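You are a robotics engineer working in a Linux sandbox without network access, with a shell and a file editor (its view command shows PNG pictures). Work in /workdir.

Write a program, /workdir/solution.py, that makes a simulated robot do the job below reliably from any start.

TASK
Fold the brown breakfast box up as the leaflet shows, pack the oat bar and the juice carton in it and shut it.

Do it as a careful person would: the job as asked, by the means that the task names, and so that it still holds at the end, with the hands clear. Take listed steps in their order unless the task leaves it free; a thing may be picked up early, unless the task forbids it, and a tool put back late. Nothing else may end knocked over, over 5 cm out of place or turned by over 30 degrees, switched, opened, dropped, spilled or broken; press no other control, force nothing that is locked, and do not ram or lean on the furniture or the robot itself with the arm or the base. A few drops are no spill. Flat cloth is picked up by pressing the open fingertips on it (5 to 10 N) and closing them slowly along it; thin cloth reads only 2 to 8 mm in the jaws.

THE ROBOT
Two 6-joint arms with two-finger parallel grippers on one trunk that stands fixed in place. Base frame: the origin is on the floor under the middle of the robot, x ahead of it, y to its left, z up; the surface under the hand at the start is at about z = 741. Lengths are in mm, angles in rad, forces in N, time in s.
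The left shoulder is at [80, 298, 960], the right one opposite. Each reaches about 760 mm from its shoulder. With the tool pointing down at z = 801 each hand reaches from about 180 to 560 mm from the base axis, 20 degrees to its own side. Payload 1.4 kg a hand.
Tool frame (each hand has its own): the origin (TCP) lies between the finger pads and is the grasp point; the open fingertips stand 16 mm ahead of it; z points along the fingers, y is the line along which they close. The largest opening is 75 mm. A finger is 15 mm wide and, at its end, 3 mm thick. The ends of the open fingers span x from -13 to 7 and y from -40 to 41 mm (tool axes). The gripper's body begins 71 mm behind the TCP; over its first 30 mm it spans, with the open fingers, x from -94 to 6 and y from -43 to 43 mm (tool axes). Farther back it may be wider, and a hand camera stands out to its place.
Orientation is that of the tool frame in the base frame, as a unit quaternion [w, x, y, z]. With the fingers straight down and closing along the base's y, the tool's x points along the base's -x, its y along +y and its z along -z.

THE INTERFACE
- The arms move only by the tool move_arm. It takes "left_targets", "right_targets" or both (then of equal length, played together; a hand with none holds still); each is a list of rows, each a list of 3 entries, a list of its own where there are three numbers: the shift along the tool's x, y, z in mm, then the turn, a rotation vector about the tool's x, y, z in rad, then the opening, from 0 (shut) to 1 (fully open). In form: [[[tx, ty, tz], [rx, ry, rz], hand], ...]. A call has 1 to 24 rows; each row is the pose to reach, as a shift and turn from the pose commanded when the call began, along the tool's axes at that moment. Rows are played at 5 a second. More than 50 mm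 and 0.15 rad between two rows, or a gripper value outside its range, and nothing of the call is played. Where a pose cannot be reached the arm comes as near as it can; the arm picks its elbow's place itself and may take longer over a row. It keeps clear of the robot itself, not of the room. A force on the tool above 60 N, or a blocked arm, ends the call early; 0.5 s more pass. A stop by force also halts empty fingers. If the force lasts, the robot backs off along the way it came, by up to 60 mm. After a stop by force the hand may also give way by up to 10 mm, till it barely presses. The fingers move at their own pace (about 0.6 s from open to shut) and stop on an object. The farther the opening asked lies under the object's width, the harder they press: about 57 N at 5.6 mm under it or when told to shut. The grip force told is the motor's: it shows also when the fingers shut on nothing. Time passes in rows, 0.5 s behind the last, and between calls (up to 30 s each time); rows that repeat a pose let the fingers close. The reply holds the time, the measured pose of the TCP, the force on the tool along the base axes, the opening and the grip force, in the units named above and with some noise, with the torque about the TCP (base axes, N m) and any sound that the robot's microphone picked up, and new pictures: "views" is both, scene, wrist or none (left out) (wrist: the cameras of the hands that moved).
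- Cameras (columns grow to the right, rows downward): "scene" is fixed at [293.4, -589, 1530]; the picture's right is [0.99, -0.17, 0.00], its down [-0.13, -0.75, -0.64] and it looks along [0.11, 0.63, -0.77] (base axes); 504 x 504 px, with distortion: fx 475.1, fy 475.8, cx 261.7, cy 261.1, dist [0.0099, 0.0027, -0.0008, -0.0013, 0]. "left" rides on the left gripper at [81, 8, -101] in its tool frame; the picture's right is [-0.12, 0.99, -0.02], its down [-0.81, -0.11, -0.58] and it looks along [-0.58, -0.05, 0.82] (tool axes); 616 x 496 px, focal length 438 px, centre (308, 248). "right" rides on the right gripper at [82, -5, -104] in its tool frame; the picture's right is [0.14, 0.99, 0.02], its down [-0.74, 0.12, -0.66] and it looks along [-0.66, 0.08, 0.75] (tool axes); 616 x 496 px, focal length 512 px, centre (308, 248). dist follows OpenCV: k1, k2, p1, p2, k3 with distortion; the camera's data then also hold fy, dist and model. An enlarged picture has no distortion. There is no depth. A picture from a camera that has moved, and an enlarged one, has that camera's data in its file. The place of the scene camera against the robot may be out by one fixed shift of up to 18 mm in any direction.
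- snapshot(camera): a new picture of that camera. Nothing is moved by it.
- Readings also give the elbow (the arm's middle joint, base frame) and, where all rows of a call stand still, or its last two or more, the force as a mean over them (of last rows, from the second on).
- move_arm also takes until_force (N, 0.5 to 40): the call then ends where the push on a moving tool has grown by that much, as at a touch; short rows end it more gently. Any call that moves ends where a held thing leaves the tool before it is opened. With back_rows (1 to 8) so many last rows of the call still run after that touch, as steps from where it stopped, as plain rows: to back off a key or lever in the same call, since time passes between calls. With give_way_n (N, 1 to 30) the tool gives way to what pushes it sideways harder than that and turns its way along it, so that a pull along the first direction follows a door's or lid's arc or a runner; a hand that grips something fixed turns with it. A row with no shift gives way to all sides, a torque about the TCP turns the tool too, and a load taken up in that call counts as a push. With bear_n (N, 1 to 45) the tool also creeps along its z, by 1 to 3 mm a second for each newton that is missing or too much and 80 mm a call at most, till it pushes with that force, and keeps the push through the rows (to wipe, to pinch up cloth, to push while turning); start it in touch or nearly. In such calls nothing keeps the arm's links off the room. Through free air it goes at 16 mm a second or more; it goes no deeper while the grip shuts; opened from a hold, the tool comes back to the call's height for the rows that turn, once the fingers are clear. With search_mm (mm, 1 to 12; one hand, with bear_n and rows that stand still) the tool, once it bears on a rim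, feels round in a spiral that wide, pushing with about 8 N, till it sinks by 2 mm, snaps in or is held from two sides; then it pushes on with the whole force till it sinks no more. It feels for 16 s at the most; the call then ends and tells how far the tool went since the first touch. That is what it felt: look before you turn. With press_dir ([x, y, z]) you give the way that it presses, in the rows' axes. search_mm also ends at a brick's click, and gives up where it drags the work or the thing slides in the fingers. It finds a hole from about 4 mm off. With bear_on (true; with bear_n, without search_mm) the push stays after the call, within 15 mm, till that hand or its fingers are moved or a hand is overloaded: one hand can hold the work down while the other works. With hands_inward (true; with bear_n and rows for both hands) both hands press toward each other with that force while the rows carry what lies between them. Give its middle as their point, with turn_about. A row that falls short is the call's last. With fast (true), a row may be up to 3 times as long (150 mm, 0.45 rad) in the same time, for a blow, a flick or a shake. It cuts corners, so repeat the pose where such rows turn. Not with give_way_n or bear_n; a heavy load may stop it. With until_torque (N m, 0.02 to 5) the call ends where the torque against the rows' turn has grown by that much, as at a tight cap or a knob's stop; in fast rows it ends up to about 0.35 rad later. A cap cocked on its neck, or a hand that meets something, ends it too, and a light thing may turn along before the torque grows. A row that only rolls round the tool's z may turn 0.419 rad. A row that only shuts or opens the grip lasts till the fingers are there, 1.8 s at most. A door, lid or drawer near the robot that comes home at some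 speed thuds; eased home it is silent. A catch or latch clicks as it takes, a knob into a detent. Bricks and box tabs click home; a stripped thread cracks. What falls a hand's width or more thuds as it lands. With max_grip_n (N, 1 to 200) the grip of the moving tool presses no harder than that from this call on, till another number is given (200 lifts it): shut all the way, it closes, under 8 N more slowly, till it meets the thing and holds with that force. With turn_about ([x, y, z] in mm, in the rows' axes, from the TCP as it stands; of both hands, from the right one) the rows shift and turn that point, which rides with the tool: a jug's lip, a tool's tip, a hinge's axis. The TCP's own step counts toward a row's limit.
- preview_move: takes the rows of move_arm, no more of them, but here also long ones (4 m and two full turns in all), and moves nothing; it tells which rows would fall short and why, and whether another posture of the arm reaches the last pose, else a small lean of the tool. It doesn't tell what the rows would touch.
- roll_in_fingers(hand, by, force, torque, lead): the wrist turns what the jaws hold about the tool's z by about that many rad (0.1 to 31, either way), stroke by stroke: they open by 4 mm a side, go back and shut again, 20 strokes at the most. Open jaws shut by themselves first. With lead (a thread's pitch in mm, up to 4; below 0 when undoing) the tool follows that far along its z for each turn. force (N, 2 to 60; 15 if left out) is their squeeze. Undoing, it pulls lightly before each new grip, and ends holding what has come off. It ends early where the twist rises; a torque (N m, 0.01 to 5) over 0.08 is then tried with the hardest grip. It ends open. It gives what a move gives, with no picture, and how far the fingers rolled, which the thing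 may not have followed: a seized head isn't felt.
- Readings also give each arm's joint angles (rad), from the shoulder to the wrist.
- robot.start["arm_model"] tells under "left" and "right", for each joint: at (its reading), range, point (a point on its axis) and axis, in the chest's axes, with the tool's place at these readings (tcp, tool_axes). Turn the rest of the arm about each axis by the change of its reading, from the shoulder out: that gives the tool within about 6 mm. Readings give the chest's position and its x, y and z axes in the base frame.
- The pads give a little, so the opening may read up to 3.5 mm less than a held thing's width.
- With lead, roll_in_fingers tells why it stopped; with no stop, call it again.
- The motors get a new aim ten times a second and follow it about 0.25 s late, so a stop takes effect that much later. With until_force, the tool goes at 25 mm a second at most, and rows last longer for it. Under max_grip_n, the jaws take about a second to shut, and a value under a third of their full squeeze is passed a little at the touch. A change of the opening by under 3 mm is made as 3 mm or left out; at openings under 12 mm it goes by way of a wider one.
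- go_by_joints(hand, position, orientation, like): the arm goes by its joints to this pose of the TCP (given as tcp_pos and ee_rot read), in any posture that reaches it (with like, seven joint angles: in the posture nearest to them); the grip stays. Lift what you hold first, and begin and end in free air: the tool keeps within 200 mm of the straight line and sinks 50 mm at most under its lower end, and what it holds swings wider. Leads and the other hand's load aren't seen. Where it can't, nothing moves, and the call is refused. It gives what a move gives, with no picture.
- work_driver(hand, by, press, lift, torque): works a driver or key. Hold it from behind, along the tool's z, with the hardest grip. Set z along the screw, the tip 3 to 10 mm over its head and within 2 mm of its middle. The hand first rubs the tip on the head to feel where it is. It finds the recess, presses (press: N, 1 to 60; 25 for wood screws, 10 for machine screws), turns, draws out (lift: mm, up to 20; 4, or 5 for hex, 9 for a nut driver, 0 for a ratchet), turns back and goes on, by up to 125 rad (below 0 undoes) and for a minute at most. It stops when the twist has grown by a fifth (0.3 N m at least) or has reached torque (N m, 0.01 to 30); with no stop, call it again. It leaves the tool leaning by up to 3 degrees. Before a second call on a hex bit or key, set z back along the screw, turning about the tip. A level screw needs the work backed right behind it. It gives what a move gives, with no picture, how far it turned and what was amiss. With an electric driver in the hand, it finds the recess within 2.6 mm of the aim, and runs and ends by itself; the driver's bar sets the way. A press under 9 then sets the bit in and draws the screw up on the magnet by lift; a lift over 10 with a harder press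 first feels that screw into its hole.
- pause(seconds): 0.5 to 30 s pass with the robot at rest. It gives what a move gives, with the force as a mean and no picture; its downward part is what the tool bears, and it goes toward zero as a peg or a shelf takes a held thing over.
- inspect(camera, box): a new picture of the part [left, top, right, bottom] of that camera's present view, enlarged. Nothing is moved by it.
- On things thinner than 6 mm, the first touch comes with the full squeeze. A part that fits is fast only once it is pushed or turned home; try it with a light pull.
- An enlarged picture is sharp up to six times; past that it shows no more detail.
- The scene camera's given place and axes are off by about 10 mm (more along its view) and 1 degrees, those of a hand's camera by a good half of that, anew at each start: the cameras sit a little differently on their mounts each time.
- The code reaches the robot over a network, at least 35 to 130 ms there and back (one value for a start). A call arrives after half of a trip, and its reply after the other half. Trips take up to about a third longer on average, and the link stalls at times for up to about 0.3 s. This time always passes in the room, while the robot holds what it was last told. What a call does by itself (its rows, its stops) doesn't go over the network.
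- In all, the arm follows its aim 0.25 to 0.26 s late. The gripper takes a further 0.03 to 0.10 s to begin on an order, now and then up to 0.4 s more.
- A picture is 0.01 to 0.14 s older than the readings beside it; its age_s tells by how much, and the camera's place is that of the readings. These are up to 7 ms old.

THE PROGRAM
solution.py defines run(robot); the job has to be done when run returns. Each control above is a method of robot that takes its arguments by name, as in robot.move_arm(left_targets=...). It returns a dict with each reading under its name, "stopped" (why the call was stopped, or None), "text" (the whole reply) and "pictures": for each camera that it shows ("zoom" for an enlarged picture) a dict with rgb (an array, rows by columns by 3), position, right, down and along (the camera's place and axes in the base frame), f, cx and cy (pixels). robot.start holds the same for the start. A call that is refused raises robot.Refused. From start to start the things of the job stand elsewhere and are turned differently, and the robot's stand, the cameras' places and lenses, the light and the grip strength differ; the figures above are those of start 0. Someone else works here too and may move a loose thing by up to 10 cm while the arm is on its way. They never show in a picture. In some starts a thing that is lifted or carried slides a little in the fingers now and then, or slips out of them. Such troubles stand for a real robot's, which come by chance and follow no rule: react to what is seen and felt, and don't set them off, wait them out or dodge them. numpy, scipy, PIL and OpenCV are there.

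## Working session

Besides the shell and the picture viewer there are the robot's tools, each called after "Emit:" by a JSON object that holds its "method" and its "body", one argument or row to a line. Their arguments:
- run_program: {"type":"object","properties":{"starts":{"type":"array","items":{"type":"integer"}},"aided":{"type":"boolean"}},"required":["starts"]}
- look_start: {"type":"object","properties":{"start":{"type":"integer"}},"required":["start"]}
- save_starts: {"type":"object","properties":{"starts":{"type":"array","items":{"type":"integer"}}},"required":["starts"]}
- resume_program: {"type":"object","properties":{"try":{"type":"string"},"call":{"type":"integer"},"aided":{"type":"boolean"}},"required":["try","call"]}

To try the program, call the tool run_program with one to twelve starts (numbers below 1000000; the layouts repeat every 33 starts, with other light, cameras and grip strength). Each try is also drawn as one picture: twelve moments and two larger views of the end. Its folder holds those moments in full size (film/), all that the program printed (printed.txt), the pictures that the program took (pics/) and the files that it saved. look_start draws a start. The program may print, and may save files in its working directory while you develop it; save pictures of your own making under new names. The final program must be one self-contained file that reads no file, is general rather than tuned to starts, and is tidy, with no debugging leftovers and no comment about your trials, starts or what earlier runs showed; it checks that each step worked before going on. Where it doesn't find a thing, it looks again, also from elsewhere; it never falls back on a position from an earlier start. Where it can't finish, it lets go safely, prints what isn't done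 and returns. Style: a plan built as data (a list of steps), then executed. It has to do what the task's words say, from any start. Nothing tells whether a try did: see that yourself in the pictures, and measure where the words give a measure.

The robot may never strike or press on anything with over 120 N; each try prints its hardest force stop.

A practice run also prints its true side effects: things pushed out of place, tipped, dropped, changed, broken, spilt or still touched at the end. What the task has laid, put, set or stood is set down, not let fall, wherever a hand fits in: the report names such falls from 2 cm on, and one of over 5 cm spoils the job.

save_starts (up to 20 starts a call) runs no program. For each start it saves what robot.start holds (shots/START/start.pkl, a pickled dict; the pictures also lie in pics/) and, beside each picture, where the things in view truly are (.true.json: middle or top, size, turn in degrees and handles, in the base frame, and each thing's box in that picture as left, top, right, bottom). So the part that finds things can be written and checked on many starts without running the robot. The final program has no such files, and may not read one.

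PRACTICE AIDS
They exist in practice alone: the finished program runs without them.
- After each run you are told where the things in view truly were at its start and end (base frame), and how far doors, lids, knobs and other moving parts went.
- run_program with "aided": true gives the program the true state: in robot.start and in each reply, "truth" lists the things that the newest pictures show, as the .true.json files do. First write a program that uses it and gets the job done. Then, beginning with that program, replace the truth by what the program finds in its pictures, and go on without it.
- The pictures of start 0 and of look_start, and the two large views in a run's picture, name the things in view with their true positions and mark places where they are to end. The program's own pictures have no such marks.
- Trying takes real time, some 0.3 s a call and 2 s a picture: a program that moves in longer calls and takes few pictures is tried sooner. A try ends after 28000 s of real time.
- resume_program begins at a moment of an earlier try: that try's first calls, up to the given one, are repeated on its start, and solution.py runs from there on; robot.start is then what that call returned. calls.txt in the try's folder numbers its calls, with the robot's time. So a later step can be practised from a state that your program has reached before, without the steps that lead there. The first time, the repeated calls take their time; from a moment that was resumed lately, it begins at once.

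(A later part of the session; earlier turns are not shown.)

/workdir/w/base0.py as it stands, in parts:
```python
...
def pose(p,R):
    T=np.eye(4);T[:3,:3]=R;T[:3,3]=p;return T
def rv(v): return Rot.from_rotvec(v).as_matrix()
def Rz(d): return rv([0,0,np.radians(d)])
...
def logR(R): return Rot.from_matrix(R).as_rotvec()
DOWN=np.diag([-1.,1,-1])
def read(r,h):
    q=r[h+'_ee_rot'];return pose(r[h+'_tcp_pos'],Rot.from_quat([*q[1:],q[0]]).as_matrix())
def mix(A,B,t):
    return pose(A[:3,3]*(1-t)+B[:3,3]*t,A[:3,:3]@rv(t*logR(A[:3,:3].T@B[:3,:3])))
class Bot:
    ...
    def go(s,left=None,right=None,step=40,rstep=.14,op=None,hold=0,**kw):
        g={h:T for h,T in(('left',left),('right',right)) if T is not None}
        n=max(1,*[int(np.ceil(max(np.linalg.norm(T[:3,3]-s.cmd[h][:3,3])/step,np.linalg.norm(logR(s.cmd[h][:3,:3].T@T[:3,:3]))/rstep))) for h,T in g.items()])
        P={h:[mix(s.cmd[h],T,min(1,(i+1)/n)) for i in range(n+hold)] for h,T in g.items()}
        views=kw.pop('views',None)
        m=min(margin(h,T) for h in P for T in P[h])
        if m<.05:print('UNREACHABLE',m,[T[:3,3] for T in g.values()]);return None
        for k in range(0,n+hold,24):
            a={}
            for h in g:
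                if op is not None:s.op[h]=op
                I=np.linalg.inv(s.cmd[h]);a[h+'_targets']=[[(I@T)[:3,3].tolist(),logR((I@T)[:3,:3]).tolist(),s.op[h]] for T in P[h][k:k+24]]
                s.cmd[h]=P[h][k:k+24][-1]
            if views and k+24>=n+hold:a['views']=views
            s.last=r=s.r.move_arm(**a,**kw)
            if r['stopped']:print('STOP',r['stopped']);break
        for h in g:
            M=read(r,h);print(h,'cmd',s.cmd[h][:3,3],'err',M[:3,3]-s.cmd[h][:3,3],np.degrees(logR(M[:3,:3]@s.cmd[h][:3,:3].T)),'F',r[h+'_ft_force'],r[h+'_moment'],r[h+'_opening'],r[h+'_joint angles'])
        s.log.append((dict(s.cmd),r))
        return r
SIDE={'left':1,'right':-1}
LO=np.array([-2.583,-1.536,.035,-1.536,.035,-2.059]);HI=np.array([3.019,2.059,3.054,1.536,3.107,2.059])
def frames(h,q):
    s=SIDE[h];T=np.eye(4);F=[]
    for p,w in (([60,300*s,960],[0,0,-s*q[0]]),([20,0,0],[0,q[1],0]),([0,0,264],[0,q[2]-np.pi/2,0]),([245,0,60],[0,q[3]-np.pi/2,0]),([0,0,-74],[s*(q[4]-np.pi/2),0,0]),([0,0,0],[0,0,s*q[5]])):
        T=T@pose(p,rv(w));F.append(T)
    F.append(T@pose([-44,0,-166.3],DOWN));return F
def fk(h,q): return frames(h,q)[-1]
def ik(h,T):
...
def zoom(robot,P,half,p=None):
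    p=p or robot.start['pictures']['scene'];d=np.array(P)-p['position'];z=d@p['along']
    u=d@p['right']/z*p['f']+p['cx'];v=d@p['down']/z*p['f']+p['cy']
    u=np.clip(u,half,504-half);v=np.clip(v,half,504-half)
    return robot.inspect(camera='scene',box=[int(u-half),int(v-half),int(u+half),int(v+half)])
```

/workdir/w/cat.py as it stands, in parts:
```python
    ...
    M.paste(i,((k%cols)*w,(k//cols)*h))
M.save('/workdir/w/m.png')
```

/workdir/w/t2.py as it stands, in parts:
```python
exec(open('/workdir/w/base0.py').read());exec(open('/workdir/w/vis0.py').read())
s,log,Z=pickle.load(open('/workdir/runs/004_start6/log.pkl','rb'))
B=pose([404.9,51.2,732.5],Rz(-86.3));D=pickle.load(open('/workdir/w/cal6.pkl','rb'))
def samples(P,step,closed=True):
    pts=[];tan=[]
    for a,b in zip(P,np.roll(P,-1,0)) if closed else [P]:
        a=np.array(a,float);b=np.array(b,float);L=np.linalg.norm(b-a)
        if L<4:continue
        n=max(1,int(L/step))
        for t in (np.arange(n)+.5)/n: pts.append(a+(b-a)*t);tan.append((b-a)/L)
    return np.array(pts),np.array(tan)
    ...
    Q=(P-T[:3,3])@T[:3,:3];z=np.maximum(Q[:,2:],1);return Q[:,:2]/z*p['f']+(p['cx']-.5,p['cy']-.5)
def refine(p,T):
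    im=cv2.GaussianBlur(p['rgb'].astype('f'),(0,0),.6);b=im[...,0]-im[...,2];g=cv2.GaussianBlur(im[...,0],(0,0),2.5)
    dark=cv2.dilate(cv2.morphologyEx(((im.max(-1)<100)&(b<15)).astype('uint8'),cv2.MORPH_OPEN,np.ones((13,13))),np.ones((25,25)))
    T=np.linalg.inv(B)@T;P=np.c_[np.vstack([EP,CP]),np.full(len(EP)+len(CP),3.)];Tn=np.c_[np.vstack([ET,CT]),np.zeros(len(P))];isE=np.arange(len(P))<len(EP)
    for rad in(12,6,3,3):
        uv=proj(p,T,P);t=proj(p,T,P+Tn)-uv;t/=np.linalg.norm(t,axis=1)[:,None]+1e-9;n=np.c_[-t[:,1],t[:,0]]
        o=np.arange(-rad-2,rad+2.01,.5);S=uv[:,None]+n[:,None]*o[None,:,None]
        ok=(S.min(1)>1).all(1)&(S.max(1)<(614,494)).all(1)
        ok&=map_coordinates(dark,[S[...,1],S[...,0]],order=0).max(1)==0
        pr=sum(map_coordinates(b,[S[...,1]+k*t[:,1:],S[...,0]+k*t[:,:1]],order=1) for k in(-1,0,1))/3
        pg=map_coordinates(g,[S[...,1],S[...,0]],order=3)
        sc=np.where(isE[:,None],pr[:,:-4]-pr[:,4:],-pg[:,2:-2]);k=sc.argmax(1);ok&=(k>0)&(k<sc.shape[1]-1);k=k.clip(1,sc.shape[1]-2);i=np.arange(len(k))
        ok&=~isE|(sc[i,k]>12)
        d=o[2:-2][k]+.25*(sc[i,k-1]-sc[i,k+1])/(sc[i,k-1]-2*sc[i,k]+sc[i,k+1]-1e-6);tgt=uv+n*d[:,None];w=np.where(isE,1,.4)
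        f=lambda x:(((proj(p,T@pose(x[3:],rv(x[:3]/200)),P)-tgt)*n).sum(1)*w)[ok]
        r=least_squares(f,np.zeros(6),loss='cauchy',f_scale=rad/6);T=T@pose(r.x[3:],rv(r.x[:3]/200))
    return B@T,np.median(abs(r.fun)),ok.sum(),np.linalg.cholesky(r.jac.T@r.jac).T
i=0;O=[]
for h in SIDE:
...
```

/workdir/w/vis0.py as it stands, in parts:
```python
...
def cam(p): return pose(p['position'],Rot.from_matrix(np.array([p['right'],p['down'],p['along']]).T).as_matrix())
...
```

```bash
cd /workdir; python3 - <<'E'
s=open('/workdir/w/t2.py').read()
a=s.index('def samples');b=s.index('i=0;O=[]')
open('/workdir/w/vis0.py','a').write(s[a:b].replace('def refine(p,T)','def refine(p,T,B)'))
E
cat > w/t4.py <<'E'
exec(open('/workdir/w/base0.py').read());exec(open('/workdir/w/vis0.py').read())
s,log,n=pickle.load(open('/workdir/runs/005_start6/log.pkl','rb'))
B=pose([404.9,51.2,732.5],Rz(-86.3))
X={'left':[4.4,21.2,2.5,67.1,39.7,4.1,-4.3,-23.2,-4.4,16.7,-2.3,-8.5,-3.5,-7.7,-5.5,-0.3,2.9,-8.8],'right':[0.7,19.1,3.5,29.9,0.2,-31.8,-2.8,-18.9,0.7,9.7,2.7,-4.5,-2.,-0.5,-3.2,-1.7,0.9,-2.7]}
O=[]
for h in SIDE:
  x=np.array(X[h]);off=np.eye(4)
  for i,(c,r) in enumerate(log[:n]):
    if h in r.get('pictures',{}):
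        p=r['pictures'][h];M=read(r,h);q=ik(h,M);cc=np.array([60,300*SIDE[h],900]);R=rv(x[6:9]/1e3)
        T0=pose(cc-R@cc+x[9:12],R)@fk(h,q+x[:6]/1e3)@np.linalg.inv(M)@cam(p)@pose(x[15:18],rv(x[12:15]/1e3))
        T,e,k,W=refine(p,T0,B)
        Mp=read(log[i-1][1],h);dq=q-ik(h,mix(Mp,M,.9))
        if e<.3 and k>150 and np.sqrt(np.diag(np.linalg.inv(W.T@W))).max()<1.5:O.append((h,M,cam(p),T,W,dq,np.array(r[h+'_ft_force']),np.array(r[h+'_moment'])))
        else:print('bad',h,i,e,k)
pickle.dump(O,open('/workdir/w/cal6c.pkl','wb'));print(len(O))
E
python3 w/t4.py
cat > w/t5.py <<'E'
exec(open('/workdir/w/base0.py').read())
O=pickle.load(open('/workdir/w/cal6c.pkl','rb'))
def axes(h,F):return [-SIDE[h]*F[0][:3,2],F[1][:3,1],F[2][:3,1],F[3][:3,1],SIDE[h]*F[4][:3,0],SIDE[h]*F[5][:3,2]]
def grav(h,q):
    F=frames(h,q);ms=[(1,F[1]@[0,0,132,1],1.5),(2,F[2]@[122,0,50,1],1),(3,F[3]@[0,0,-50,1],.5),(4,F[4]@[0,0,-35,1],.4),(5,F[5]@[0,0,-75,1],.7)]
    ax=axes(h,F)
    return np.array([sum(np.cross(p[:3]-F[j][:3,3],[0,0,-9.81e-3*m])@ax[j] for k,p,m in ms if k>=j) for j in range(6)])
def tau(h,o):
    F=frames(h,ik(h,o[1]));return np.array([(np.cross(o[1][:3,3]-F[j][:3,3],o[6])/1e3+o[7])@a for j,a in enumerate(axes(h,F))])
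if __name__=='__main__':
 for h in SIDE:
  D=[o for o in O if o[0]==h];Q=np.array([ik(h,o[1]) for o in D]);G=np.array([grav(h,q) for q in Q]);TA=np.array([tau(h,o) for o in D]);print('tau',np.median(abs(TA),0)*10)
  ft=dict(off=Q*0+1,grav=G,back=np.tanh(2*TA/np.median(abs(TA),0)),dq=np.sign([o[5] for o in D]),sg=np.tanh(G/.1),lin=Q-Q.mean(0),quad=(Q-Q.mean(0))**2)
  for names,base in((['off'],0),(['off'],1),(['off','grav'],1),(['off','back'],1),(['off','dq'],1),(['off','sg'],1),(['off','lin'],1),(['off','lin'],0),(['off','grav','back'],1),(['off','grav','back','lin'],1),(['off','grav','back','lin'],0),(['off','grav','back','lin','sg','quad'],1)):
    def errs(x):
        out=[]
        for i,o in enumerate(D):
            c=np.array([60,300*SIDE[h],900]);R=rv(x[:3]/1e3)
            T=pose(c-R@c+x[3:6],R)@fk(h,Q[i]+sum(x[12+6*k:18+6*k]*ft[n][i] for k,n in enumerate(names))/1e3)@np.linalg.inv(o[1])@o[2]@pose(x[9:12],rv(x[6:9]/1e3))
            E=np.linalg.inv(o[3])@T;out.append(np.r_[logR(E[:3,:3])*200,E[:3,3]])
        return np.array(out)
    sg=np.array([30 if base else .01]*6+[10]*6+[30]*6*len(names));x=sg*0;Wt=np.array([o[4] for o in D])
    for it in range(2):
        e=errs(x);J=np.stack([errs(x+k)-e for k in np.eye(len(x))],-1)
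        x=x-np.linalg.lstsq(np.vstack([J.reshape(-1,len(x)),np.diag(1/sg)]),np.r_[e.ravel(),x/sg],rcond=None)[0]
    print(h,names,base,np.sqrt((errs(x)**2).mean(0)));print('      ',*x.reshape(-1,6))
E
python3 w/t5.py
```

```text
bad right 80 0.1709702533181739 168
109
tau [ 5.1  4.4 16.4 11.4  1.8  1.4]
left ['off'] 0 [1.5 1.4 1.5 3.5 3.4 2.5]
       [ 0.  0. -0.  0. -0.  0.] [-5.6 -0.5  2.3 -0.2 -2.6  3.1] [ -8.9  28.1 -58.   96.6  34.3 -10.2]
left ['off'] 1 [1.1 1.2 1.4 1.8 1.3 1.1]
       [ 4.4 -4.8  0.7 14.2 -1.4 -4. ] [-6.3 -2.6 -1.4  0.1 -0.4 -3.6] [ 5.6  1.7 -1.9 72.2 31.5  1.1]
left ['off', 'grav'] 1 [0.9 1.1 1.4 1.8 1.3 1. ]
       [ 2.6 -8.1  0.8 14.1 -1.5 -4.5] [-4.7 -1.3 -0.6  0.2 -0.8 -2.9] [ 5.2 -1.2 -1.9 75.3 30.7  0.4] [ 0.   0.4 -0.7 14.3  7.3  0. ]
left ['off', 'back'] 1 [0.8 1.  1.4 1.8 1.3 1.1]
       [ 5.1 -5.7  1.3 13.4 -0.9 -3.9] [-6.5 -2.3 -1.2  0.  -0.8 -2.8] [ 5.9  3.4 -8.2 76.6 30.6  0.8] [-0.1  1.4 -3.6 -2.  -1.1  1. ]
left ['off', 'dq'] 1 [0.8 0.9 0.9 1.7 0.9 0.9]
       [  2.8 -10.8   0.1  14.   -0.9  -4.5] [-6.1 -2.  -1.   0.1 -0.6 -3.8] [ 5.3 10.6 -9.7 76.3 29.3  0.7] [-2.6 -0.8  1.2 -4.  -3.1 -5.5]
left ['off', 'sg'] 1 [0.9 1.1 1.4 1.8 1.3 1. ]
       [ 4.3 -5.9  0.9 13.8 -1.4 -3.8] [-5.6 -1.5 -0.6  0.2 -0.7 -3. ] [ 5.2  1.1 -2.2 73.8 30.4  0.5] [ 0.   1.1 -2.2  5.3  0.6  0. ]
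left ['off', 'lin'] 1 [0.9 1.  1.3 1.7 1.1 0.9]
       [ 4.1 -6.7 -0.9 14.3 -1.4 -7.3] [-6.3 -1.6 -1.   0.2 -0.3 -4.5] [ 4.1 -0.3 -9.5 83.6 30.5  1. ] [ -8.2   0.   -5.1 -17.9  -2.3  -4.1]
left ['off', 'lin'] 0 [1.5 1.9 1.6 2.2 2.6 2. ]
       [ 0.  0. -0.  0.  0. -0.] [-10.2  -0.    2.2   0.   -2.2   1.2] [ -8.2  39.7 -67.6  98.   34.7 -10. ] [-22.5   4.4  18.4   0.    7.2  -1.5]
left ['off', 'grav', 'back'] 1 [0.7 0.9 1.4 1.7 1.2 1. ]
       [ 2.3 -9.6  1.1 13.9 -1.3 -5. ] [-4.6 -1.5 -0.7  0.1 -1.  -2.6] [ 5.6 -4.7 -6.8 79.3 30.4  0.5] [ 0.   0.9 -0.5 10.9  8.1 -0. ] [-0.3  0.4 -3.5 -0.8 -0.3  1.4]
left ['off', 'grav', 'back', 'lin'] 1 [0.7 0.8 1.3 1.6 1.  0.9]
       [ 3.8 -8.4 -0.9 14.5 -1.5 -6.5] [-6.2 -1.8 -0.9  0.2 -0.4 -4.4] [ 4.   7.5 -2.1 80.3 29.9  1. ] [-0.  -0.6 -1.3  5.3  4.7  0. ] [-0.8  0.3 -3.9 -0.7 -0.5  1.7] [ -8.    3.7  -9.1 -10.1  -0.5  -4.2]
left ['off', 'grav', 'back', 'lin'] 0 [1.2 1.7 1.5 2.2 2.5 2. ]
       [ 0.  0. -0.  0.  0.  0.] [-9.8  0.3  2.5  0.1 -2.5  1.6] [ -8.3  21.8 -74.   98.3  34.6 -10.2] [-0.   2.   0.8 11.8 -3.4 -0. ] [-0.4  0.8 -4.5  1.2 -1.4 -0.8] [-21.8  -5.4  20.3  13.    4.7  -1.3]
left ['off', 'grav', 'back', 'lin', 'sg', 'quad'] 1 [0.7 0.8 1.2 1.6 1.  0.9]
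       [ 4.1 -8.1 -0.5 14.4 -1.4 -6.6] [-6.2 -1.9 -1.1  0.2 -0.4 -4.4] [ 3.6 -1.5  0.1 81.4 29.5  1.4] [ 0.   0.5 -2.   2.3  7.8  0. ] [-0.6  0.4 -4.  -0.7 -0.4  1.6] [ -7.9  -5.7  -9.3 -10.9  -0.8  -4.2] [-0.  -1.5  0.1  1.  -1.1 -0. ] [ 6.2  2.5  2.9 -1.5  2.7 -0.7]
tau [ 3.3  4.9 16.7 11.4  1.3  1.1]
right ['off'] 0 [1.4 1.3 1.5 1.7 2.3 1.9]
       [-0.  0. -0.  0.  0.  0.] [ 7.9 -3.  -8.6 -2.  -1.3  3. ] [-10.3  19.  -24.8  39.7  -1.8 -41.9]
right ['off'] 1 [1.2 1.2 1.5 1.3 1.2 1.2]
       [-6.2 -5.7 -0.3  8.7  0.2 -0.8] [ 5.8 -2.3 -6.4 -1.8 -0.4  0.8] [ -0.3   2.6  10.5  24.   -6.3 -33.1]
right ['off', 'grav'] 1 [1.1 1.  1.2 1.3 1.1 1. ]
       [  1.7 -18.1  -0.4   9.4   0.7  -1.7] [ 7.9 -1.4 -5.9 -1.8 -1.   1.4] [ -0.4   5.7  16.7  24.7  -7.8 -33.2] [-0.   0.8 -1.7 13.4 24.5  0. ]
right ['off', 'back'] 1 [1.1 1.1 1.5 1.3 1.2 1.2]
       [-6.2 -6.6 -0.3  8.6  0.  -1.1] [ 6.  -2.1 -6.1 -1.7 -0.5  0.9] [ -0.3   3.6   8.   25.5  -6.8 -33.3] [-0.6  0.6 -1.5 -1.   0.9  1.1]
right ['off', 'dq'] 1 [0.9 0.9 0.8 1.  1.  1. ]
       [ -6.  -10.3  -0.4   8.9   0.4  -1.8] [ 4.4 -2.3 -6.4 -1.7 -0.8  0.4] [ -0.4   7.3   4.9  30.1  -8.3 -33.5] [-2.3 -1.5 -0.2 -4.4 -4.6 -6.1]
right ['off', 'sg'] 1 [1.1 1.1 1.4 1.3 1.1 1. ]
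       [  0.5 -16.6  -0.3   9.3   0.5   0. ] [ 7.  -2.1 -6.4 -1.9 -0.9  1.3] [ -0.2   7.6   5.6  19.9  -8.2 -32.9] [-0.   7.6  5.6  4.5  6.2  0. ]
right ['off', 'lin'] 1 [1.  0.9 1.  1.2 1.  0.9]
       [  0.6 -15.9  -0.4   9.4   0.7  -4.4] [ 8.  -1.6 -6.2 -1.6 -0.6  0.4] [ -0.4   7.9   3.9  35.7  -5.9 -33.1] [ -7.    4.2  -5.1 -18.9 -14.4  -3.8]
right ['off', 'lin'] 0 [1.3 1.2 1.3 1.4 1.7 1.5]
       [-0. -0. -0.  0. -0. -0.] [ 8.1 -3.2 -9.3 -1.7 -1.3  1.8] [-10.3  23.7 -31.1  41.7  -1.7 -41.9] [-18.4   0.9   3.5 -12.3  -9.   -2.7]
right ['off', 'grav', 'back'] 1 [0.9 0.9 1.2 1.3 1.1 1.1]
       [  1.8 -18.5  -0.3   9.4   0.6  -2.6] [ 8.2 -1.1 -5.5 -1.7 -1.   1.4] [ -0.3   2.   10.9  27.3  -7.8 -33.3] [ 0.   1.  -0.9 13.9 24.1 -0. ] [-0.4  0.1 -1.3 -1.9  0.4  0.5]
right ['off', 'grav', 'back', 'lin'] 1 [0.9 0.9 1.  1.2 1.  0.8]
       [  0.2 -15.4  -0.4   9.7   0.9  -4.4] [ 7.9 -1.3 -5.9 -1.5 -0.5  0.2] [ -0.4  24.8   0.7  34.3  -5.8 -33.2] [-0.  -1.8  1.  -0.5 -0.1 -0. ] [-0.1  0.4 -2.7 -0.4 -0.   1. ] [ -7.   15.4  -9.  -19.9 -13.7  -4.2]
right ['off', 'grav', 'back', 'lin'] 0 [1.3 1.2 1.3 1.3 1.6 1.5]
       [-0. -0. -0.  0. -0.  0.] [ 8.2 -3.  -9.2 -1.6 -1.3  1.7] [-10.5  37.4 -49.3  41.9  -1.5 -42.1] [ 0.  -1.4  3.5 -1.  -2.9 -0. ] [ 0.1  0.7 -3.1  0.9 -0.   1.2] [-18.7  11.2   3.5 -12.9 -10.5  -3. ]
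right ['off', 'grav', 'back', 'lin', 'sg', 'quad'] 1 [0.9 0.9 1.  1.2 1.  0.8]
       [  0.3 -15.4  -0.5   9.5   0.8  -4.7] [ 7.8 -1.6 -6.2 -1.5 -0.6  0.1] [ -0.5   7.6   2.   36.3  -5.7 -33.4] [-0.  -0.8 -0.1 -5.9 -5.7  0. ] [-0.1  0.5 -2.7 -0.1 -0.1  0.9] [ -7.9   9.3  -8.  -21.  -14.   -4.5] [-0.   7.6  2.   2.6  1.4  0. ] [ 4.1  8.7 -1.5 -0.3 -1.8  0.3]
```

```bash
cd /workdir; cat > w/t6.py <<'E'
__name__='x'
exec(open('/workdir/w/t5.py').read())
s,log,n=pickle.load(open('/workdir/runs/005_start6/log.pkl','rb'))
from scipy.optimize import least_squares
for h,rng in (('left',range(2,35)),('right',range(61,112))):
    def data(x):
        E=[];S=[];G=[]
        for i in rng:
            X=pose(x[:3],rv(x[3:]/1e3));c=X@log[i][0][h];cp=X@log[i-1][0][h];q=ik(h,c)
            if q is None:E.append(np.zeros(6));S.append(np.zeros(6));G.append(np.zeros(6));continue
            dq=q-ik(h,mix(cp,c,.8));dq2=q-ik(h,mix(cp,c,.98))
            E.append(ik(h,read(log[i][1],h))-q);S.append(np.sign(dq)*(abs(dq)>.05)*(dq*dq2>0)*(q[2]>.7));G.append(grav(h,q))
        return np.array(E)*1e3,np.array(S),np.array(G)
    def res(x,pr=0):
        E,S,G=data(x);out=[]
        for j in range(6):
            ok=S0[:,j]!=0;A=np.c_[-S0[:,j],-S0[:,j]*abs(G[:,j]),G[:,j]][ok];k=np.linalg.lstsq(A,E[ok,j],rcond=1e-4)[0];r=A@k-E[ok,j];out.append(r)
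            if pr:print(h,j,ok.sum(),k,r.std().round(1),G[:,j].min().round(1),G[:,j].max().round(1))
        return np.concatenate(out)
    X=[read(log[i][1],h)@np.linalg.inv(log[i][0][h]) for i in rng];x=np.mean([np.r_[T[:3,3],logR(T[:3,:3])*1e3] for T in X],0)
    S0=data(x)[1];r=least_squares(res,x,diff_step=1e-3,loss='soft_l1');print(r.x);res(r.x,1)
for h in SIDE:
  D=[o for o in O if o[0]==h];Q=np.array([ik(h,o[1]) for o in D]);G=np.array([grav(h,q) for q in Q])
  ft=dict(off=Q*0+1,grav=G,dq=np.clip(np.array([o[5] for o in D])/.01,-1,1)*(abs(G)<.3),sg=np.tanh(G/.2),lin=Q-Q.mean(0))
  for names,base in((['off','dq','grav'],1),(['off','dq','grav','sg'],1),(['off','dq','grav','sg','lin'],1)):
    def errs(x):
        out=[]
        for i,o in enumerate(D):
            c=np.array([60,300*SIDE[h],900]);R=rv(x[:3]/1e3)
            T=pose(c-R@c+x[3:6],R)@fk(h,Q[i]+sum(x[12+6*k:18+6*k]*ft[n][i] for k,n in enumerate(names))/1e3)@np.linalg.inv(o[1])@o[2]@pose(x[9:12],rv(x[6:9]/1e3))
            E=np.linalg.inv(o[3])@T;out.append(np.r_[logR(E[:3,:3])*200,(E@[0,0,150,1])[:3]-[0,0,150]])
        return np.array(out)
    sg=np.array([30 if base else .01]*6+[10]*6+[60]*6+[10]*6*(len(names)-1));x=sg*0;w=np.ones((len(D),1))
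    for it in range(3):
        e=errs(x);J=np.stack([(errs(x+k)-e)*w for k in np.eye(len(x))],-1)
        x=x-np.linalg.lstsq(np.vstack([J.reshape(-1,len(x)),np.diag(1/sg)]),np.r_[(e*w).ravel(),x/sg],rcond=None)[0]
        w=(abs(errs(x)).max(1)<4)[:,None]
    print(h,names,w.sum(),np.sqrt(((errs(x)*w)**2).mean(0)));print('      ',x.round(1).reshape(-1,6).tolist())
E
python3 w/t6.py
```

```text
[ 3.  -0.8 -0.7 -0.5 -2.1 -0.3]
left 0 22 [4.6 0.  0. ] 3.1 0.0 0.0
left 1 27 [7.6 2.2 0.2] 4.1 3.1 13.7
left 2 30 [6.4 2.1 1.5] 3.6 3.6 5.7
left 3 28 [19.3 14.3 -1.6] 3.4 -1.0 1.1
left 4 23 [19.3 24.2 -7.3] 3.6 -0.5 0.4
left 5 26 [23.6  0.   0. ] 4.6 -0.0 0.0
[  36.8   70.6    2.6   37.6   -6.4 -134.4]
right 0 23 [3.7 0.  0. ] 3.5 0.0 0.0
right 1 28 [7.6 2.1 0.4] 4.1 3.5 13.2
right 2 34 [-6.1  4.9  0.5] 5.8 3.8 5.9
right 3 39 [27.5  5.7  4.1] 5.3 -0.5 1.0
right 4 32 [21.1 11.7 -4.3] 2.9 -0.4 0.4
right 5 47 [19.8  0.   0. ] 3.8 -0.0 0.0
left ['off', 'dq', 'grav'] 52 [0.6 0.8 0.6 1.  0.9 0.7]
       [[0.3, -14.3, -0.3, 16.8, -1.5, -5.9], [-4.2, -1.7, -1.1, -0.3, -0.6, -4.3], [7.7, -1.4, 3.8, 75.1, 29.9, 2.1], [-3.1, 0.0, 0.0, -5.2, -3.1, -6.7], [-0.0, 0.7, -1.1, 16.8, 12.1, 0.0]]
left ['off', 'dq', 'grav', 'sg'] 52 [0.6 0.8 0.6 1.  0.9 0.8]
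       [[0.3, -14.4, -0.3, 16.8, -1.5, -6.0], [-4.2, -1.6, -1.0, -0.3, -0.6, -4.3], [7.6, -1.5, 3.7, 75.3, 29.8, 2.1], [-3.1, -0.0, -0.0, -5.2, -3.1, -6.8], [-0.0, 0.7, -1.1, 14.2, 12.5, 0.0], [0.0, -0.0, 0.1, 1.5, -0.1, 0.0]]
left ['off', 'dq', 'grav', 'sg', 'lin'] 52 [0.6 0.7 0.6 0.9 0.9 0.8]
       [[0.4, -14.3, -0.8, 17.1, -1.7, -7.4], [-4.1, -1.6, -1.1, -0.3, -0.5, -4.5], [7.1, -9.3, 2.7, 79.6, 29.8, 2.0], [-3.1, -0.0, 0.0, -4.8, -3.2, -6.0], [-0.0, 1.2, -0.7, 6.0, 4.9, -0.0], [0.0, -0.3, 0.1, 1.3, -2.0, 0.0], [-0.1, -5.9, -4.9, -13.5, -8.3, -1.2]]
right ['off', 'dq', 'grav'] 53 [0.9 0.7 0.6 1.1 1.  0.9]
       [[-1.0, -17.9, 0.1, 10.4, 0.8, -2.8], [5.8, -3.0, -4.0, -1.4, -0.9, 0.5], [0.6, 3.9, 24.6, 29.1, -8.3, -34.6], [-1.8, 0.0, 0.0, -5.0, -3.8, -6.1], [-0.0, 0.7, -3.5, 13.3, 18.0, 0.0]]
right ['off', 'dq', 'grav', 'sg'] 53 [0.9 0.7 0.6 1.1 0.9 0.8]
       [[-0.3, -18.8, 0.1, 10.5, 0.8, -2.3], [5.6, -3.1, -4.1, -1.4, -1.0, 0.7], [0.6, 6.3, 26.4, 27.7, -8.6, -34.6], [-1.7, 0.0, 0.0, -5.2, -3.6, -6.2], [-0.0, 0.6, -3.8, 5.8, 7.2, 0.0], [0.0, 0.2, 0.7, 4.6, 4.3, 0.0]]
right ['off', 'dq', 'grav', 'sg', 'lin'] 53 [0.8 0.6 0.6 1.  0.9 0.8]
       [[-1.0, -17.9, 0.2, 10.7, 0.8, -4.9], [6.1, -3.3, -4.1, -1.4, -0.8, 0.5], [0.7, 5.3, 12.8, 38.9, -8.3, -34.6], [-1.7, -0.0, -0.0, -4.3, -3.6, -5.7], [0.0, 0.0, -1.3, -11.0, 2.8, 0.0], [-0.0, 0.1, 0.4, 5.3, 3.1, -0.0], [-1.1, 3.4, -5.0, -21.0, -4.7, -1.2]]
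```

```bash
cd /workdir; cat > w/lab.py <<'E'
exec(open('/workdir/w/base0.py').read())
import glob,cv2
TIP=pose([0.5,0,14],np.eye(3));inv=np.linalg.inv
def jaxes(h,F):return [-SIDE[h]*F[0][:3,2],F[1][:3,1],F[2][:3,1],F[3][:3,1],SIDE[h]*F[4][:3,0],SIDE[h]*F[5][:3,2]]
def grav(h,q):
    F=frames(h,q);ms=[(1,F[1]@[0,0,132,1],1.5),(2,F[2]@[122,0,50,1],1),(3,F[3]@[0,0,-50,1],.5),(4,F[4]@[0,0,-35,1],.4),(5,F[5]@[0,0,-75,1],.7)]
    ax=jaxes(h,F)
    return np.array([sum(np.cross(p[:3]-F[j][:3,3],[0,0,-9.81e-3*m])@ax[j] for k,p,m in ms if k>=j) for j in range(6)])
def jac(h,q):
    F=frames(h,q);p=(F[-1]@TIP)[:3,3];return np.array([np.cross(a,p-F[j][:3,3]) for j,a in enumerate(jaxes(h,F))]).T/1e3
KP=np.array([80,80,80,10,10,10.]);F0=np.array([5,7.6,6.4,20,19,20])/1e3;F1=np.array([0,2.15,2.15,10,12,0])/1e3
FLEX=np.array([0,.7,-1.5,15,15,0])/1e3;PLAY=np.array([2.5,0,0,5,3.5,6.3])/1e3
CAL6={'left':[0.3,-14.3,-0.3,16.8,-1.5,-5.9,-4.2,-1.7,-1.1,-0.3,-0.6,-4.3,7.7,-1.4,5.8,75.1,29.9,2.1],'right':[-1.0,-17.9,0.1,10.4,0.8,-2.8,5.8,-3.0,-4.0,-1.4,-0.9,0.5,0.6,3.9,14.6,29.1,-8.3,-34.6]}
def ori(az,ld=0,lean=0):
    return rv(np.radians(lean)*np.array([-np.sin(np.radians(ld)),np.cos(np.radians(ld)),0]))@Rz(az+180)@DOWN
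class Arm:
    def __init__(s,h,r):
        s.h=h;s.cal=np.array(CAL6[h]);s.q=ik(h,read(r,h));s.cmd=s.q.copy();s.des=s.q.copy();s.dir=np.zeros(6);s.op=75.;s.force=np.zeros(3);s.goal=s.tip(s.q);s.trim=np.zeros(6)
    def base(s):
        c=np.array([60,300*SIDE[s.h],900]);R=rv(s.cal[:3]/1e3);return pose(c-R@c+s.cal[3:6],R)
    def tip(s,q): return s.base()@fk(s.h,q+s.cal[12:]/1e3+FLEX*grav(s.h,q))@TIP
    def solve(s,T):
        q=ik(s.h,inv(s.base())@T@inv(TIP))
        if q is None:raise RuntimeError(f'unreachable {s.h} {T[:3,3]}')
        q=q-s.cal[12:]/1e3;q=q-FLEX*grav(s.h,q)
        if min((q-LO).min(),(HI-q).min())<.06:raise RuntimeError(f'limit {s.h} {T[:3,3]} {q}')
        return q
class Lab:
    def __init__(s,robot):
        s.r=robot;s.last=robot.start;s.n=0;s.pics=[]
        if robot.start.get('time_s',1)>0:
            key=s.key(robot.start)
            for f in sorted(glob.glob('/workdir/runs/*/state.pkl'))[::-1]:
                d=pickle.load(open(f,'rb'))
                if key in d:s.restore(d[key]);print('resumed',f);break
            else: raise RuntimeError('no state')
        else:
            s.a={h:Arm(h,robot.start) for h in SIDE};s.B=None;s.truth(robot.start,0)
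        s.states={}
    def key(s,r): return (r['time_s'],tuple(r['left_tcp_pos']),tuple(r['right_tcp_pos']))
    def restore(s,d):
        arms,s.B=pickle.loads(d);s.a={}
        for h in SIDE:s.a[h]=Arm.__new__(Arm);s.a[h].__dict__.update(arms[h])
    def note(s,r):
        s.last=r;s.n+=1
        for h in SIDE:s.a[h].q=ik(h,read(r,h))
        t=[l for l in r['text'].split('\n') if not l.startswith(('left_','right_','chest','time_s')) and 'joints allow' not in l]
        if t or r['stopped']:print('   !!',s.n,t,r['stopped'])
        s.states[s.key(r)]=pickle.dumps(({h:a.__dict__ for h,a in s.a.items()},s.B));pickle.dump(s.states,open('state.pkl','wb'))
    def truth(s,r,pr=1,upd=0):
        out=[]
        for t in r.get('truth',[]):
            n=t['name'][20:]
            if t['name']=='brown breakfast box':
                B=pose(np.array(t['centre'])-[0,0,1.5],Rz(t['yaw']))
                if s.B is None:s.B=B
                out.append(f"box {(inv(s.B)@B)[:3,3]} {t['yaw']} t{t['tilt']}")
                if upd:B[2,3]=s.B[2,3];s.B=B
            elif 'now' in t and abs(t['now'])>1:out.append(''.join(w[0] for w in n.split())+f"={t['now']:.0f}")
        if pr:print('      ',' '.join(sorted(out)))
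    def sync(s,h,T):
        a=s.a[h];q=a.solve(T);M=fk(h,q);Q=Rot.from_matrix(M[:3,:3]).as_quat()
        r=s.r.go_by_joints(hand=h,position=M[:3,3].tolist(),orientation=[Q[3],*Q[:3]]);a.cmd=q.copy();a.des=q.copy();a.goal=T;a.dir*=0;s.note(r)
    def P(s,p,*o): return s.B@pose(p,ori(*o) if np.ndim(o[0])==0 else o[0])
    def go(s,L=None,R=None,v=150,w=.6,pr=1,hold=0,**kw):
        """L,R: list of waypoints (pose, opening mm, force in box axes)"""
        g={h:([W] if not isinstance(W,list) else W) for h,W in(('left',L),('right',R)) if W is not None}
        rows={h:[] for h in g}
        for i in range(max(map(len,g.values()))):
            seg={}
            for h in g:
                a=s.a[h];W=g[h][min(i,len(g[h])-1)];W=W if isinstance(W,tuple) else (W,)
                seg[h]=(a.goal,a.op,a.force,a.goal if W[0] is None else W[0],a.op if len(W)<2 or W[1] is None else W[1],np.zeros(3) if len(W)<3 else s.B[:3,:3]@W[2])
            n=int(np.ceil(max(1,*[max(np.linalg.norm(e[3][:3,3]-e[0][:3,3])/v,np.linalg.norm(logR(e[0][:3,:3].T@e[3][:3,:3]))/w,np.linalg.norm(e[5]-e[2])/20)*5 for e in seg.values()])))
            for k in range(1,n+1):
                new={}
                for h,e in seg.items():
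                    a=s.a[h];t=k/n;a.goal=mix(e[0],e[3],t);a.op=e[4];a.force=e[2]*(1-t)+e[5]*t
                    q=a.solve(a.goal);a.dir=np.clip(a.dir+(q-a.des)/.002,-1,1);a.des=q;tau=jac(h,q).T@a.force
                    new[h]=q+a.dir*(F0+F1*abs(grav(h,q)-tau))+tau/KP+a.trim
                prev={h:rows[h][-1][0] if rows[h] else s.a[h].cmd for h in g};D=[inv(fk(h,prev[h]))@fk(h,new[h]) for h in g]
                m=int(np.ceil(max(1,*[max(np.linalg.norm(d[:3,3])/48,np.linalg.norm(logR(d[:3,:3]))/.145) for d in D])))
                for h in g:rows[h]+=[(prev[h]+(new[h]-prev[h])*(j+1)/m,s.a[h].op) for j in range(m)]
        for h in g:rows[h]+=rows[h][-1:]*hold
        s.play(rows,**kw)
        if pr:
            for h in g:s.show(h)
    def play(s,rows,**kw):
        for k in range(0,len(next(iter(rows.values()))),24):
            args={}
            for h in rows:
                a=s.a[h];I=inv(fk(h,a.cmd));D=[(I@fk(h,q),o) for q,o in rows[h][k:k+24]]
                args[h+'_targets']=[[T[:3,3].tolist(),logR(T[:3,:3]).tolist(),o/75] for T,o in D];a.cmd=rows[h][k:k+24][-1][0]
            s.note(s.r.move_arm(**args,**kw))
    def show(s,h):
        a=s.a[h];T=a.tip(a.q);I=inv(s.B);f=np.linalg.lstsq((jac(h,a.q)/KP/(F0+F1*abs(grav(h,a.q)))).T,(a.cmd-a.q)/(F0+F1*abs(grav(h,a.q)))-a.dir,rcond=None)[0]
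        print(s.n,h[0],(I@a.goal)[:3,3],'err',I[:3,:3]@(T[:3,3]-a.goal[:3,3]),'f',I[:3,:3]@f,'op',s.last[h+'_opening'])
    def settle(s,h,n=2):
        a=s.a[h]
        for i in range(n):
            e=a.des-a.q
            if np.linalg.norm(jac(h,a.q)@e)<.0008:break
            big=abs(e)>np.array([1,1,1,2,2,6])*1.2e-3;same=np.sign(e)*a.dir>.9;fr=F0+F1*abs(grav(h,a.q))
            c=np.where(big,np.where(same,a.cmd+e,a.des+np.sign(e)*fr),a.cmd);a.dir=np.where(big,np.sign(e),a.dir)
            s.play({h:[((a.cmd+c)/2,a.op),(c,a.op)]})
        s.show(h)
    def look(s,p=(0,0,30),half=70,cam=None,upd=0):
        if cam: r=s.r.snapshot(camera=cam);im=cv2.resize(r['pictures'][cam]['rgb'][::-1,::-1][:,60:-60],(504,504))
        else:
            if not hasattr(s,'sc'):s.sc=s.r.snapshot(camera='scene')['pictures']['scene'];s.n+=1
            r=zoom(s.r,(s.B@np.r_[p,1])[:3],half,s.sc);im=r['pictures']['zoom']['rgb'].copy()
        s.n+=1;s.truth(r,upd=upd);cv2.putText(im,str(s.n),(4,22),0,.8,(255,255,0),2);s.pics.append(im)
        c=3 if len(s.pics)<10 else 4 if len(s.pics)<17 else 5
        P=s.pics+[im*0]*(-len(s.pics)%c);M=np.vstack([np.hstack(P[i:i+c]) for i in range(0,len(P),c)]);f=min(1,1400/M.shape[1])
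        cv2.imwrite('/workdir/w/m.png',cv2.resize(M[...,::-1],None,fx=f,fy=f,interpolation=cv2.INTER_AREA));return r
def sin(d):return np.sin(np.radians(d))
def cos(d):return np.cos(np.radians(d))
E
cat > solution.py <<'E'
exec(open('/workdir/w/lab.py').read())
def run(robot):
    b=Lab(robot);P=b.P;b.B=pose([404.9,51.2,732.5],Rz(-86.3))
    b.sync('left',P([-200,0,120],-130));b.sync('right',P([300,-100,120],-40))
    for h in SIDE: print((b.a[h].q-b.a[h].cmd)*1e3)
    b.go(L=(P([-60,0,30],180),0),R=(P([60,-160,30],0),0))
    b.settle('left');b.settle('right')
    b.go(L=P([-60,0,8],180),R=P([60,-160,6],0),v=30)
    b.go(L=P([-60,0,-3],180),R=P([60,-160,-6],0),v=30)
    b.go(L=(P([-60,0,0],180),0,[0,0,-10]),R=P([60,-160,-10],0),v=30)
    b.go(R=P([60,-160,20],0,-90,12),v=30)
    b.go(R=P([60,-150,-2],0,-90,12),v=30)
    b.go(R=P([60,-139,-2],0,-90,12),v=20)
    b.go(R=(P([60,-138,-2],0,-90,12),0,[0,3,0]),v=20)
    b.look((60,-100,30),45)
    for A in (10,20,40,60):
        b.go(R=(P([60,-69.5-68*cos(A),68*sin(A)],0,-90,12),0,[0,3*cos(A)*(A<30),-3*sin(A)*(A<30)]),v=20)
        b.look((60,-100,30),45)
E
```

```text
(no output)
```

Emit:
{"method": "run_program", "body": {
  "starts": [6],
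  "aided": true
}}

```text
start 6: the program ran to its end; ended at 25 s after 24 calls; force stops 0; side effects: togo is still touched; picture: runs/006_start6/film.png
truly, at the start (base frame, mm): brown breakfast box middle [405.0, 51.0, 734.0], turned -86.0 degrees; oat bar middle [398.0, 422.0, 742.0], turned -111.0 degrees; brown breakfast box inside top [409.0, 51.0, 735.0], turned -86.0 degrees; juice carton middle [639.0, -189.0, 748.0], turned -176.0 degrees; brown breakfast box left front ear middle [297.0, 179.0, 734.0], turned to -0.0 degrees (shut 90.0, open 0.0); brown breakfast box left outer wall middle [396.0, 194.0, 734.0], turned to 0.0 degrees (shut 90.0, open 0.0); brown breakfast box left wall top middle [393.0, 231.0, 734.0], turned to 0.0 degrees (shut 90.0, open 0.0); brown breakfast box left inner wall middle [391.0, 269.0, 734.0], turned to 0.0 degrees (shut 90.0, open 0.0); brown breakfast box front wall middle [304.0, 45.0, 734.0], turned to 0.0 degrees (shut 90.0, open 0.0); brown breakfast box left back ear middle [496.0, 192.0, 734.0], turned to 0.0 degrees (shut 90.0, open 0.0); brown breakfast box back wall middle [506.0, 57.0, 734.0], turned to -0.0 degrees (shut 90.0, open 0.0); brown breakfast box right inner wall middle [418.0, -167.0, 734.0], turned to 0.0 degrees (shut 90.0, open 0.0); brown breakfast box right front ear middle [314.0, -90.0, 734.0], turned to -0.0 degrees (shut 90.0, open 0.0); brown breakfast box right outer wall middle [414.0, -92.0, 734.0], turned to 0.0 degrees (shut 90.0, open 0.0); brown breakfast box right wall top middle [416.0, -130.0, 734.0], turned to 0.0 degrees (shut 90.0, open 0.0); brown breakfast box left lid wing middle [598.0, 186.0, 734.0], turned to 0.0 degrees (shut 90.0, open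 0.0)
truly, at the end (base frame, mm): brown breakfast box middle [405.0, 51.0, 734.0], turned -86.0 degrees; oat bar middle [398.0, 422.0, 742.0], turned -111.0 degrees; brown breakfast box inside top [409.0, 51.0, 735.0], turned -86.0 degrees; juice carton middle [639.0, -189.0, 748.0], turned -176.0 degrees; brown breakfast box left outer wall middle [396.0, 194.0, 734.0], turned to 0.0 degrees (shut 90.0, open 0.0); brown breakfast box front wall middle [304.0, 45.0, 734.0], turned to 0.0 degrees (shut 90.0, open 0.0); brown breakfast box right front ear middle [314.0, -90.0, 734.0], turned to 0.0 degrees (shut 90.0, open 0.0); brown breakfast box back wall middle [506.0, 58.0, 734.0], turned to -0.0 degrees (shut 90.0, open 0.0); brown breakfast box left wall top middle [393.0, 232.0, 734.0], turned to -0.0 degrees (shut 90.0, open 0.0); brown breakfast box left back ear middle [496.0, 192.0, 734.0], turned to 0.0 degrees (shut 90.0, open 0.0); brown breakfast box left front ear middle [297.0, 179.0, 734.0], turned to 0.0 degrees (shut 90.0, open 0.0); brown breakfast box right outer wall middle [414.0, -92.0, 734.0], turned to 0.0 degrees (shut 90.0, open 0.0); brown breakfast box left inner wall middle [391.0, 269.0, 734.0], turned to -0.0 degrees (shut 90.0, open 0.0); brown breakfast box right wall top middle [416.0, -129.0, 734.0], turned to -0.0 degrees (shut 90.0, open 0.0); brown breakfast box right inner wall middle [419.0, -167.0, 734.0], turned to -0.0 degrees (shut 90.0, open 0.0); brown breakfast box lid middle [605.0, 64.0, 734.0], turned to 0.0 degrees (shut 90.0, open 0.0)
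truly, parts that move: brown breakfast box left front ear turns from 90 (shut) to 0 (open) degrees: -0 at the start, -0 to -0 on the way, 0 at the end; brown breakfast box left outer wall turns from 90 (shut) to 0 (open) degrees: 0 at the start, 0 to 0 on the way, 0 at the end; brown breakfast box left wall top turns from 90 (shut) to 0 (open) degrees: 0 at the start, 0 to 0 on the way, -0 at the end; brown breakfast box left inner wall turns from 90 (shut) to 0 (open) degrees: 0 at the start, 0 to 0 on the way, -0 at the end; brown breakfast box front wall turns from 90 (shut) to 0 (open) degrees: 0 at the start, 0 to 0 on the way, 0 at the end; brown breakfast box left back ear turns from 90 (shut) to 0 (open) degrees: 0 at the start, 0 to 0 on the way, 0 at the end; brown breakfast box back wall turns from 90 (shut) to 0 (open) degrees: -0 at the start, -0 to -0 on the way, -0 at the end; brown breakfast box right inner wall turns from 90 (shut) to 0 (open) degrees: 0 at the start, 0 to 0 on the way, -0 at the end
[-0.9 -8.6 -4.4 15.9 18.6 15.4]
[ -4.4  25.4 -12.7  46.    0.6  19.5]
3 l [-60.   0.  30.] err [ 0.4 -2.4 -2. ] f [-0.2  0.2  1.1] op 0.0
3 r [  60. -160.   30.] err [ 3.3 -2.8 -2.5] f [-0.3  0.2  1.5] op 0.0
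5 l [-60.   0.  30.] err [-1.6 -0.2 -0.5] f [ 0.2 -0.1  0.5] op 0.0
7 r [  60. -160.   30.] err [ 0.7 -0.4 -0.9] f [ 0.  -0.   0.8] op 0.0
8 l [-60.   0.   8.] err [-2.3 -0.5 -2.1] f [ 0.4 -0.4  2. ] op 0.0
8 r [  60. -160.    6.] err [ 3.  -2.  -2.3] f [-0.2  0.3 -0.3] op 0.0
9 l [-60.   0.  -3.] err [-1.3  0.5  6.5] f [ 0.5  0.3 -1.7] op 0.0
9 r [  60. -160.   -6.] err [ 1.5 -1.3  6. ] f [-0.3  0.7 -5. ] op 0.0
10 l [-60.   0.   0.] err [-0.2 -0.4  3.6] f [  0.1   0.4 -11.4] op 0.0
10 r [  60. -160.  -10.] err [ 1.7 -1.2  9.7] f [-0.5  0.9 -6.1] op 0.0
11 r [  60. -160.   20.] err [ 2.4 -1.4 -1.4] f [-0.4 -0.4  2.4] op 0.0
12 r [  60. -150.   -2.] err [ 4.6 -4.7  2.4] f [-0.2  1.3 -2.2] op 0.0
13 r [  60. -139.   -2.] err [  4.7 -15.3   2.4] f [ 0.1  3.8 -4.4] op 0.0
14 r [  60. -138.   -2.] err [  5.1 -14.6   2.8] f [-0.1  6.7 -5.6] op 0.0
       box [0.2 0.1 0. ] -86.0 t0
17 r [  60.  -136.5   11.8] err [-1.7  5.4 -0. ] f [-0.1  1.   2.4] op 0.0
       box [0.2 0.1 0. ] -86.0 t0
19 r [  60.  -133.4   23.3] err [-6.1  7.6 -1.4] f [0.6 0.5 2.3] op 0.0
       box [0.2 0.1 0. ] -86.0 t0
21 r [  60.  -121.6   43.7] err [ 0.5 -2.  -2.3] f [0.5 0.  0.8] op 0.0
       box [0.2 0.1 0. ] -86.0 t0
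   !! 23 ['right hand out of reach, approached as far as the arm can: row 5 (row 5: the arm would meet the other arm; short by 5.0 mm and 0.0 rad)'] None
23 r [  60.  -103.5   58.9] err [ 0.6 -8.1 -7.1] f [ 1.6  1.4 -0.8] op 0.0
       box [0.2 0.1 0. ] -86.0 t0
```

View /workdir/w/m.png

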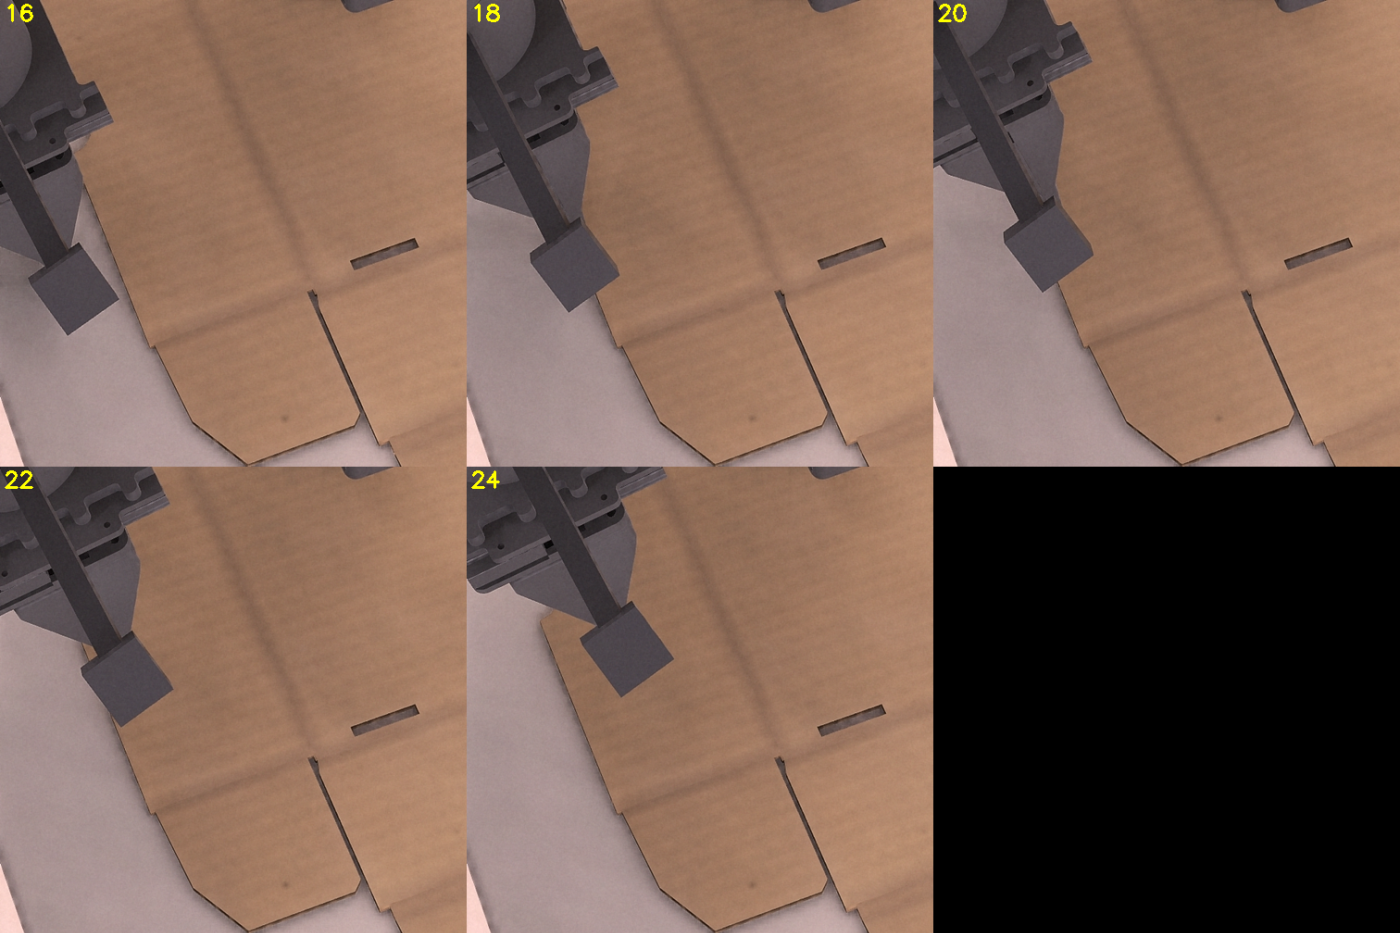

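```bash
cd /workdir; cat > solution.py <<'E'
exec(open('/workdir/w/lab.py').read())
def run(robot):
    b=Lab(robot);P=b.P;b.B=pose([404.9,51.2,732.5],Rz(-86.3))
    b.sync('left',P([-200,0,120],-130));b.sync('right',P([300,-100,120],-40))
    o=(0,-90,10);ol=(-150,180,25)
    b.go(L=(P([-70,10,30],*ol),0),R=(P([60,-142,30],*o),0),pr=0)
    b.go(L=P([-70,10,8],*ol),R=P([60,-142,9],*o),v=30)
    b.settle('right')
    b.go(L=P([-70,10,0],*ol),R=P([60,-142,-2],*o),v=15)
    b.go(L=(P([-70,10,0],*ol),0,[0,0,-10]),R=(P([60,-139,-1],*o),0,[0,4,0]),v=20)
    b.look(cam='right')
    for z in (0,1,2,4,7,11,16):
        b.go(R=(P([60,-70-(68**2-z*z)**.5,z],*o),0,[0,4,-1.5 if z<1 else 0]),v=10)
        if z in(2,7,16):b.look(cam='right')
    for A in (25,45,65,90):
        b.go(R=(P([60,-69.5-55*cos(A),55*sin(A)],0,-90,10+(A<80)*20),0),v=30)
        b.look((60,-100,30),45)
    b.go(R=P([60,-150,60],*o));b.look((60,-100,30),45)
    robot.pause(seconds=20);b.look((60,-100,30),45)
E
```

```text
(no output)
```

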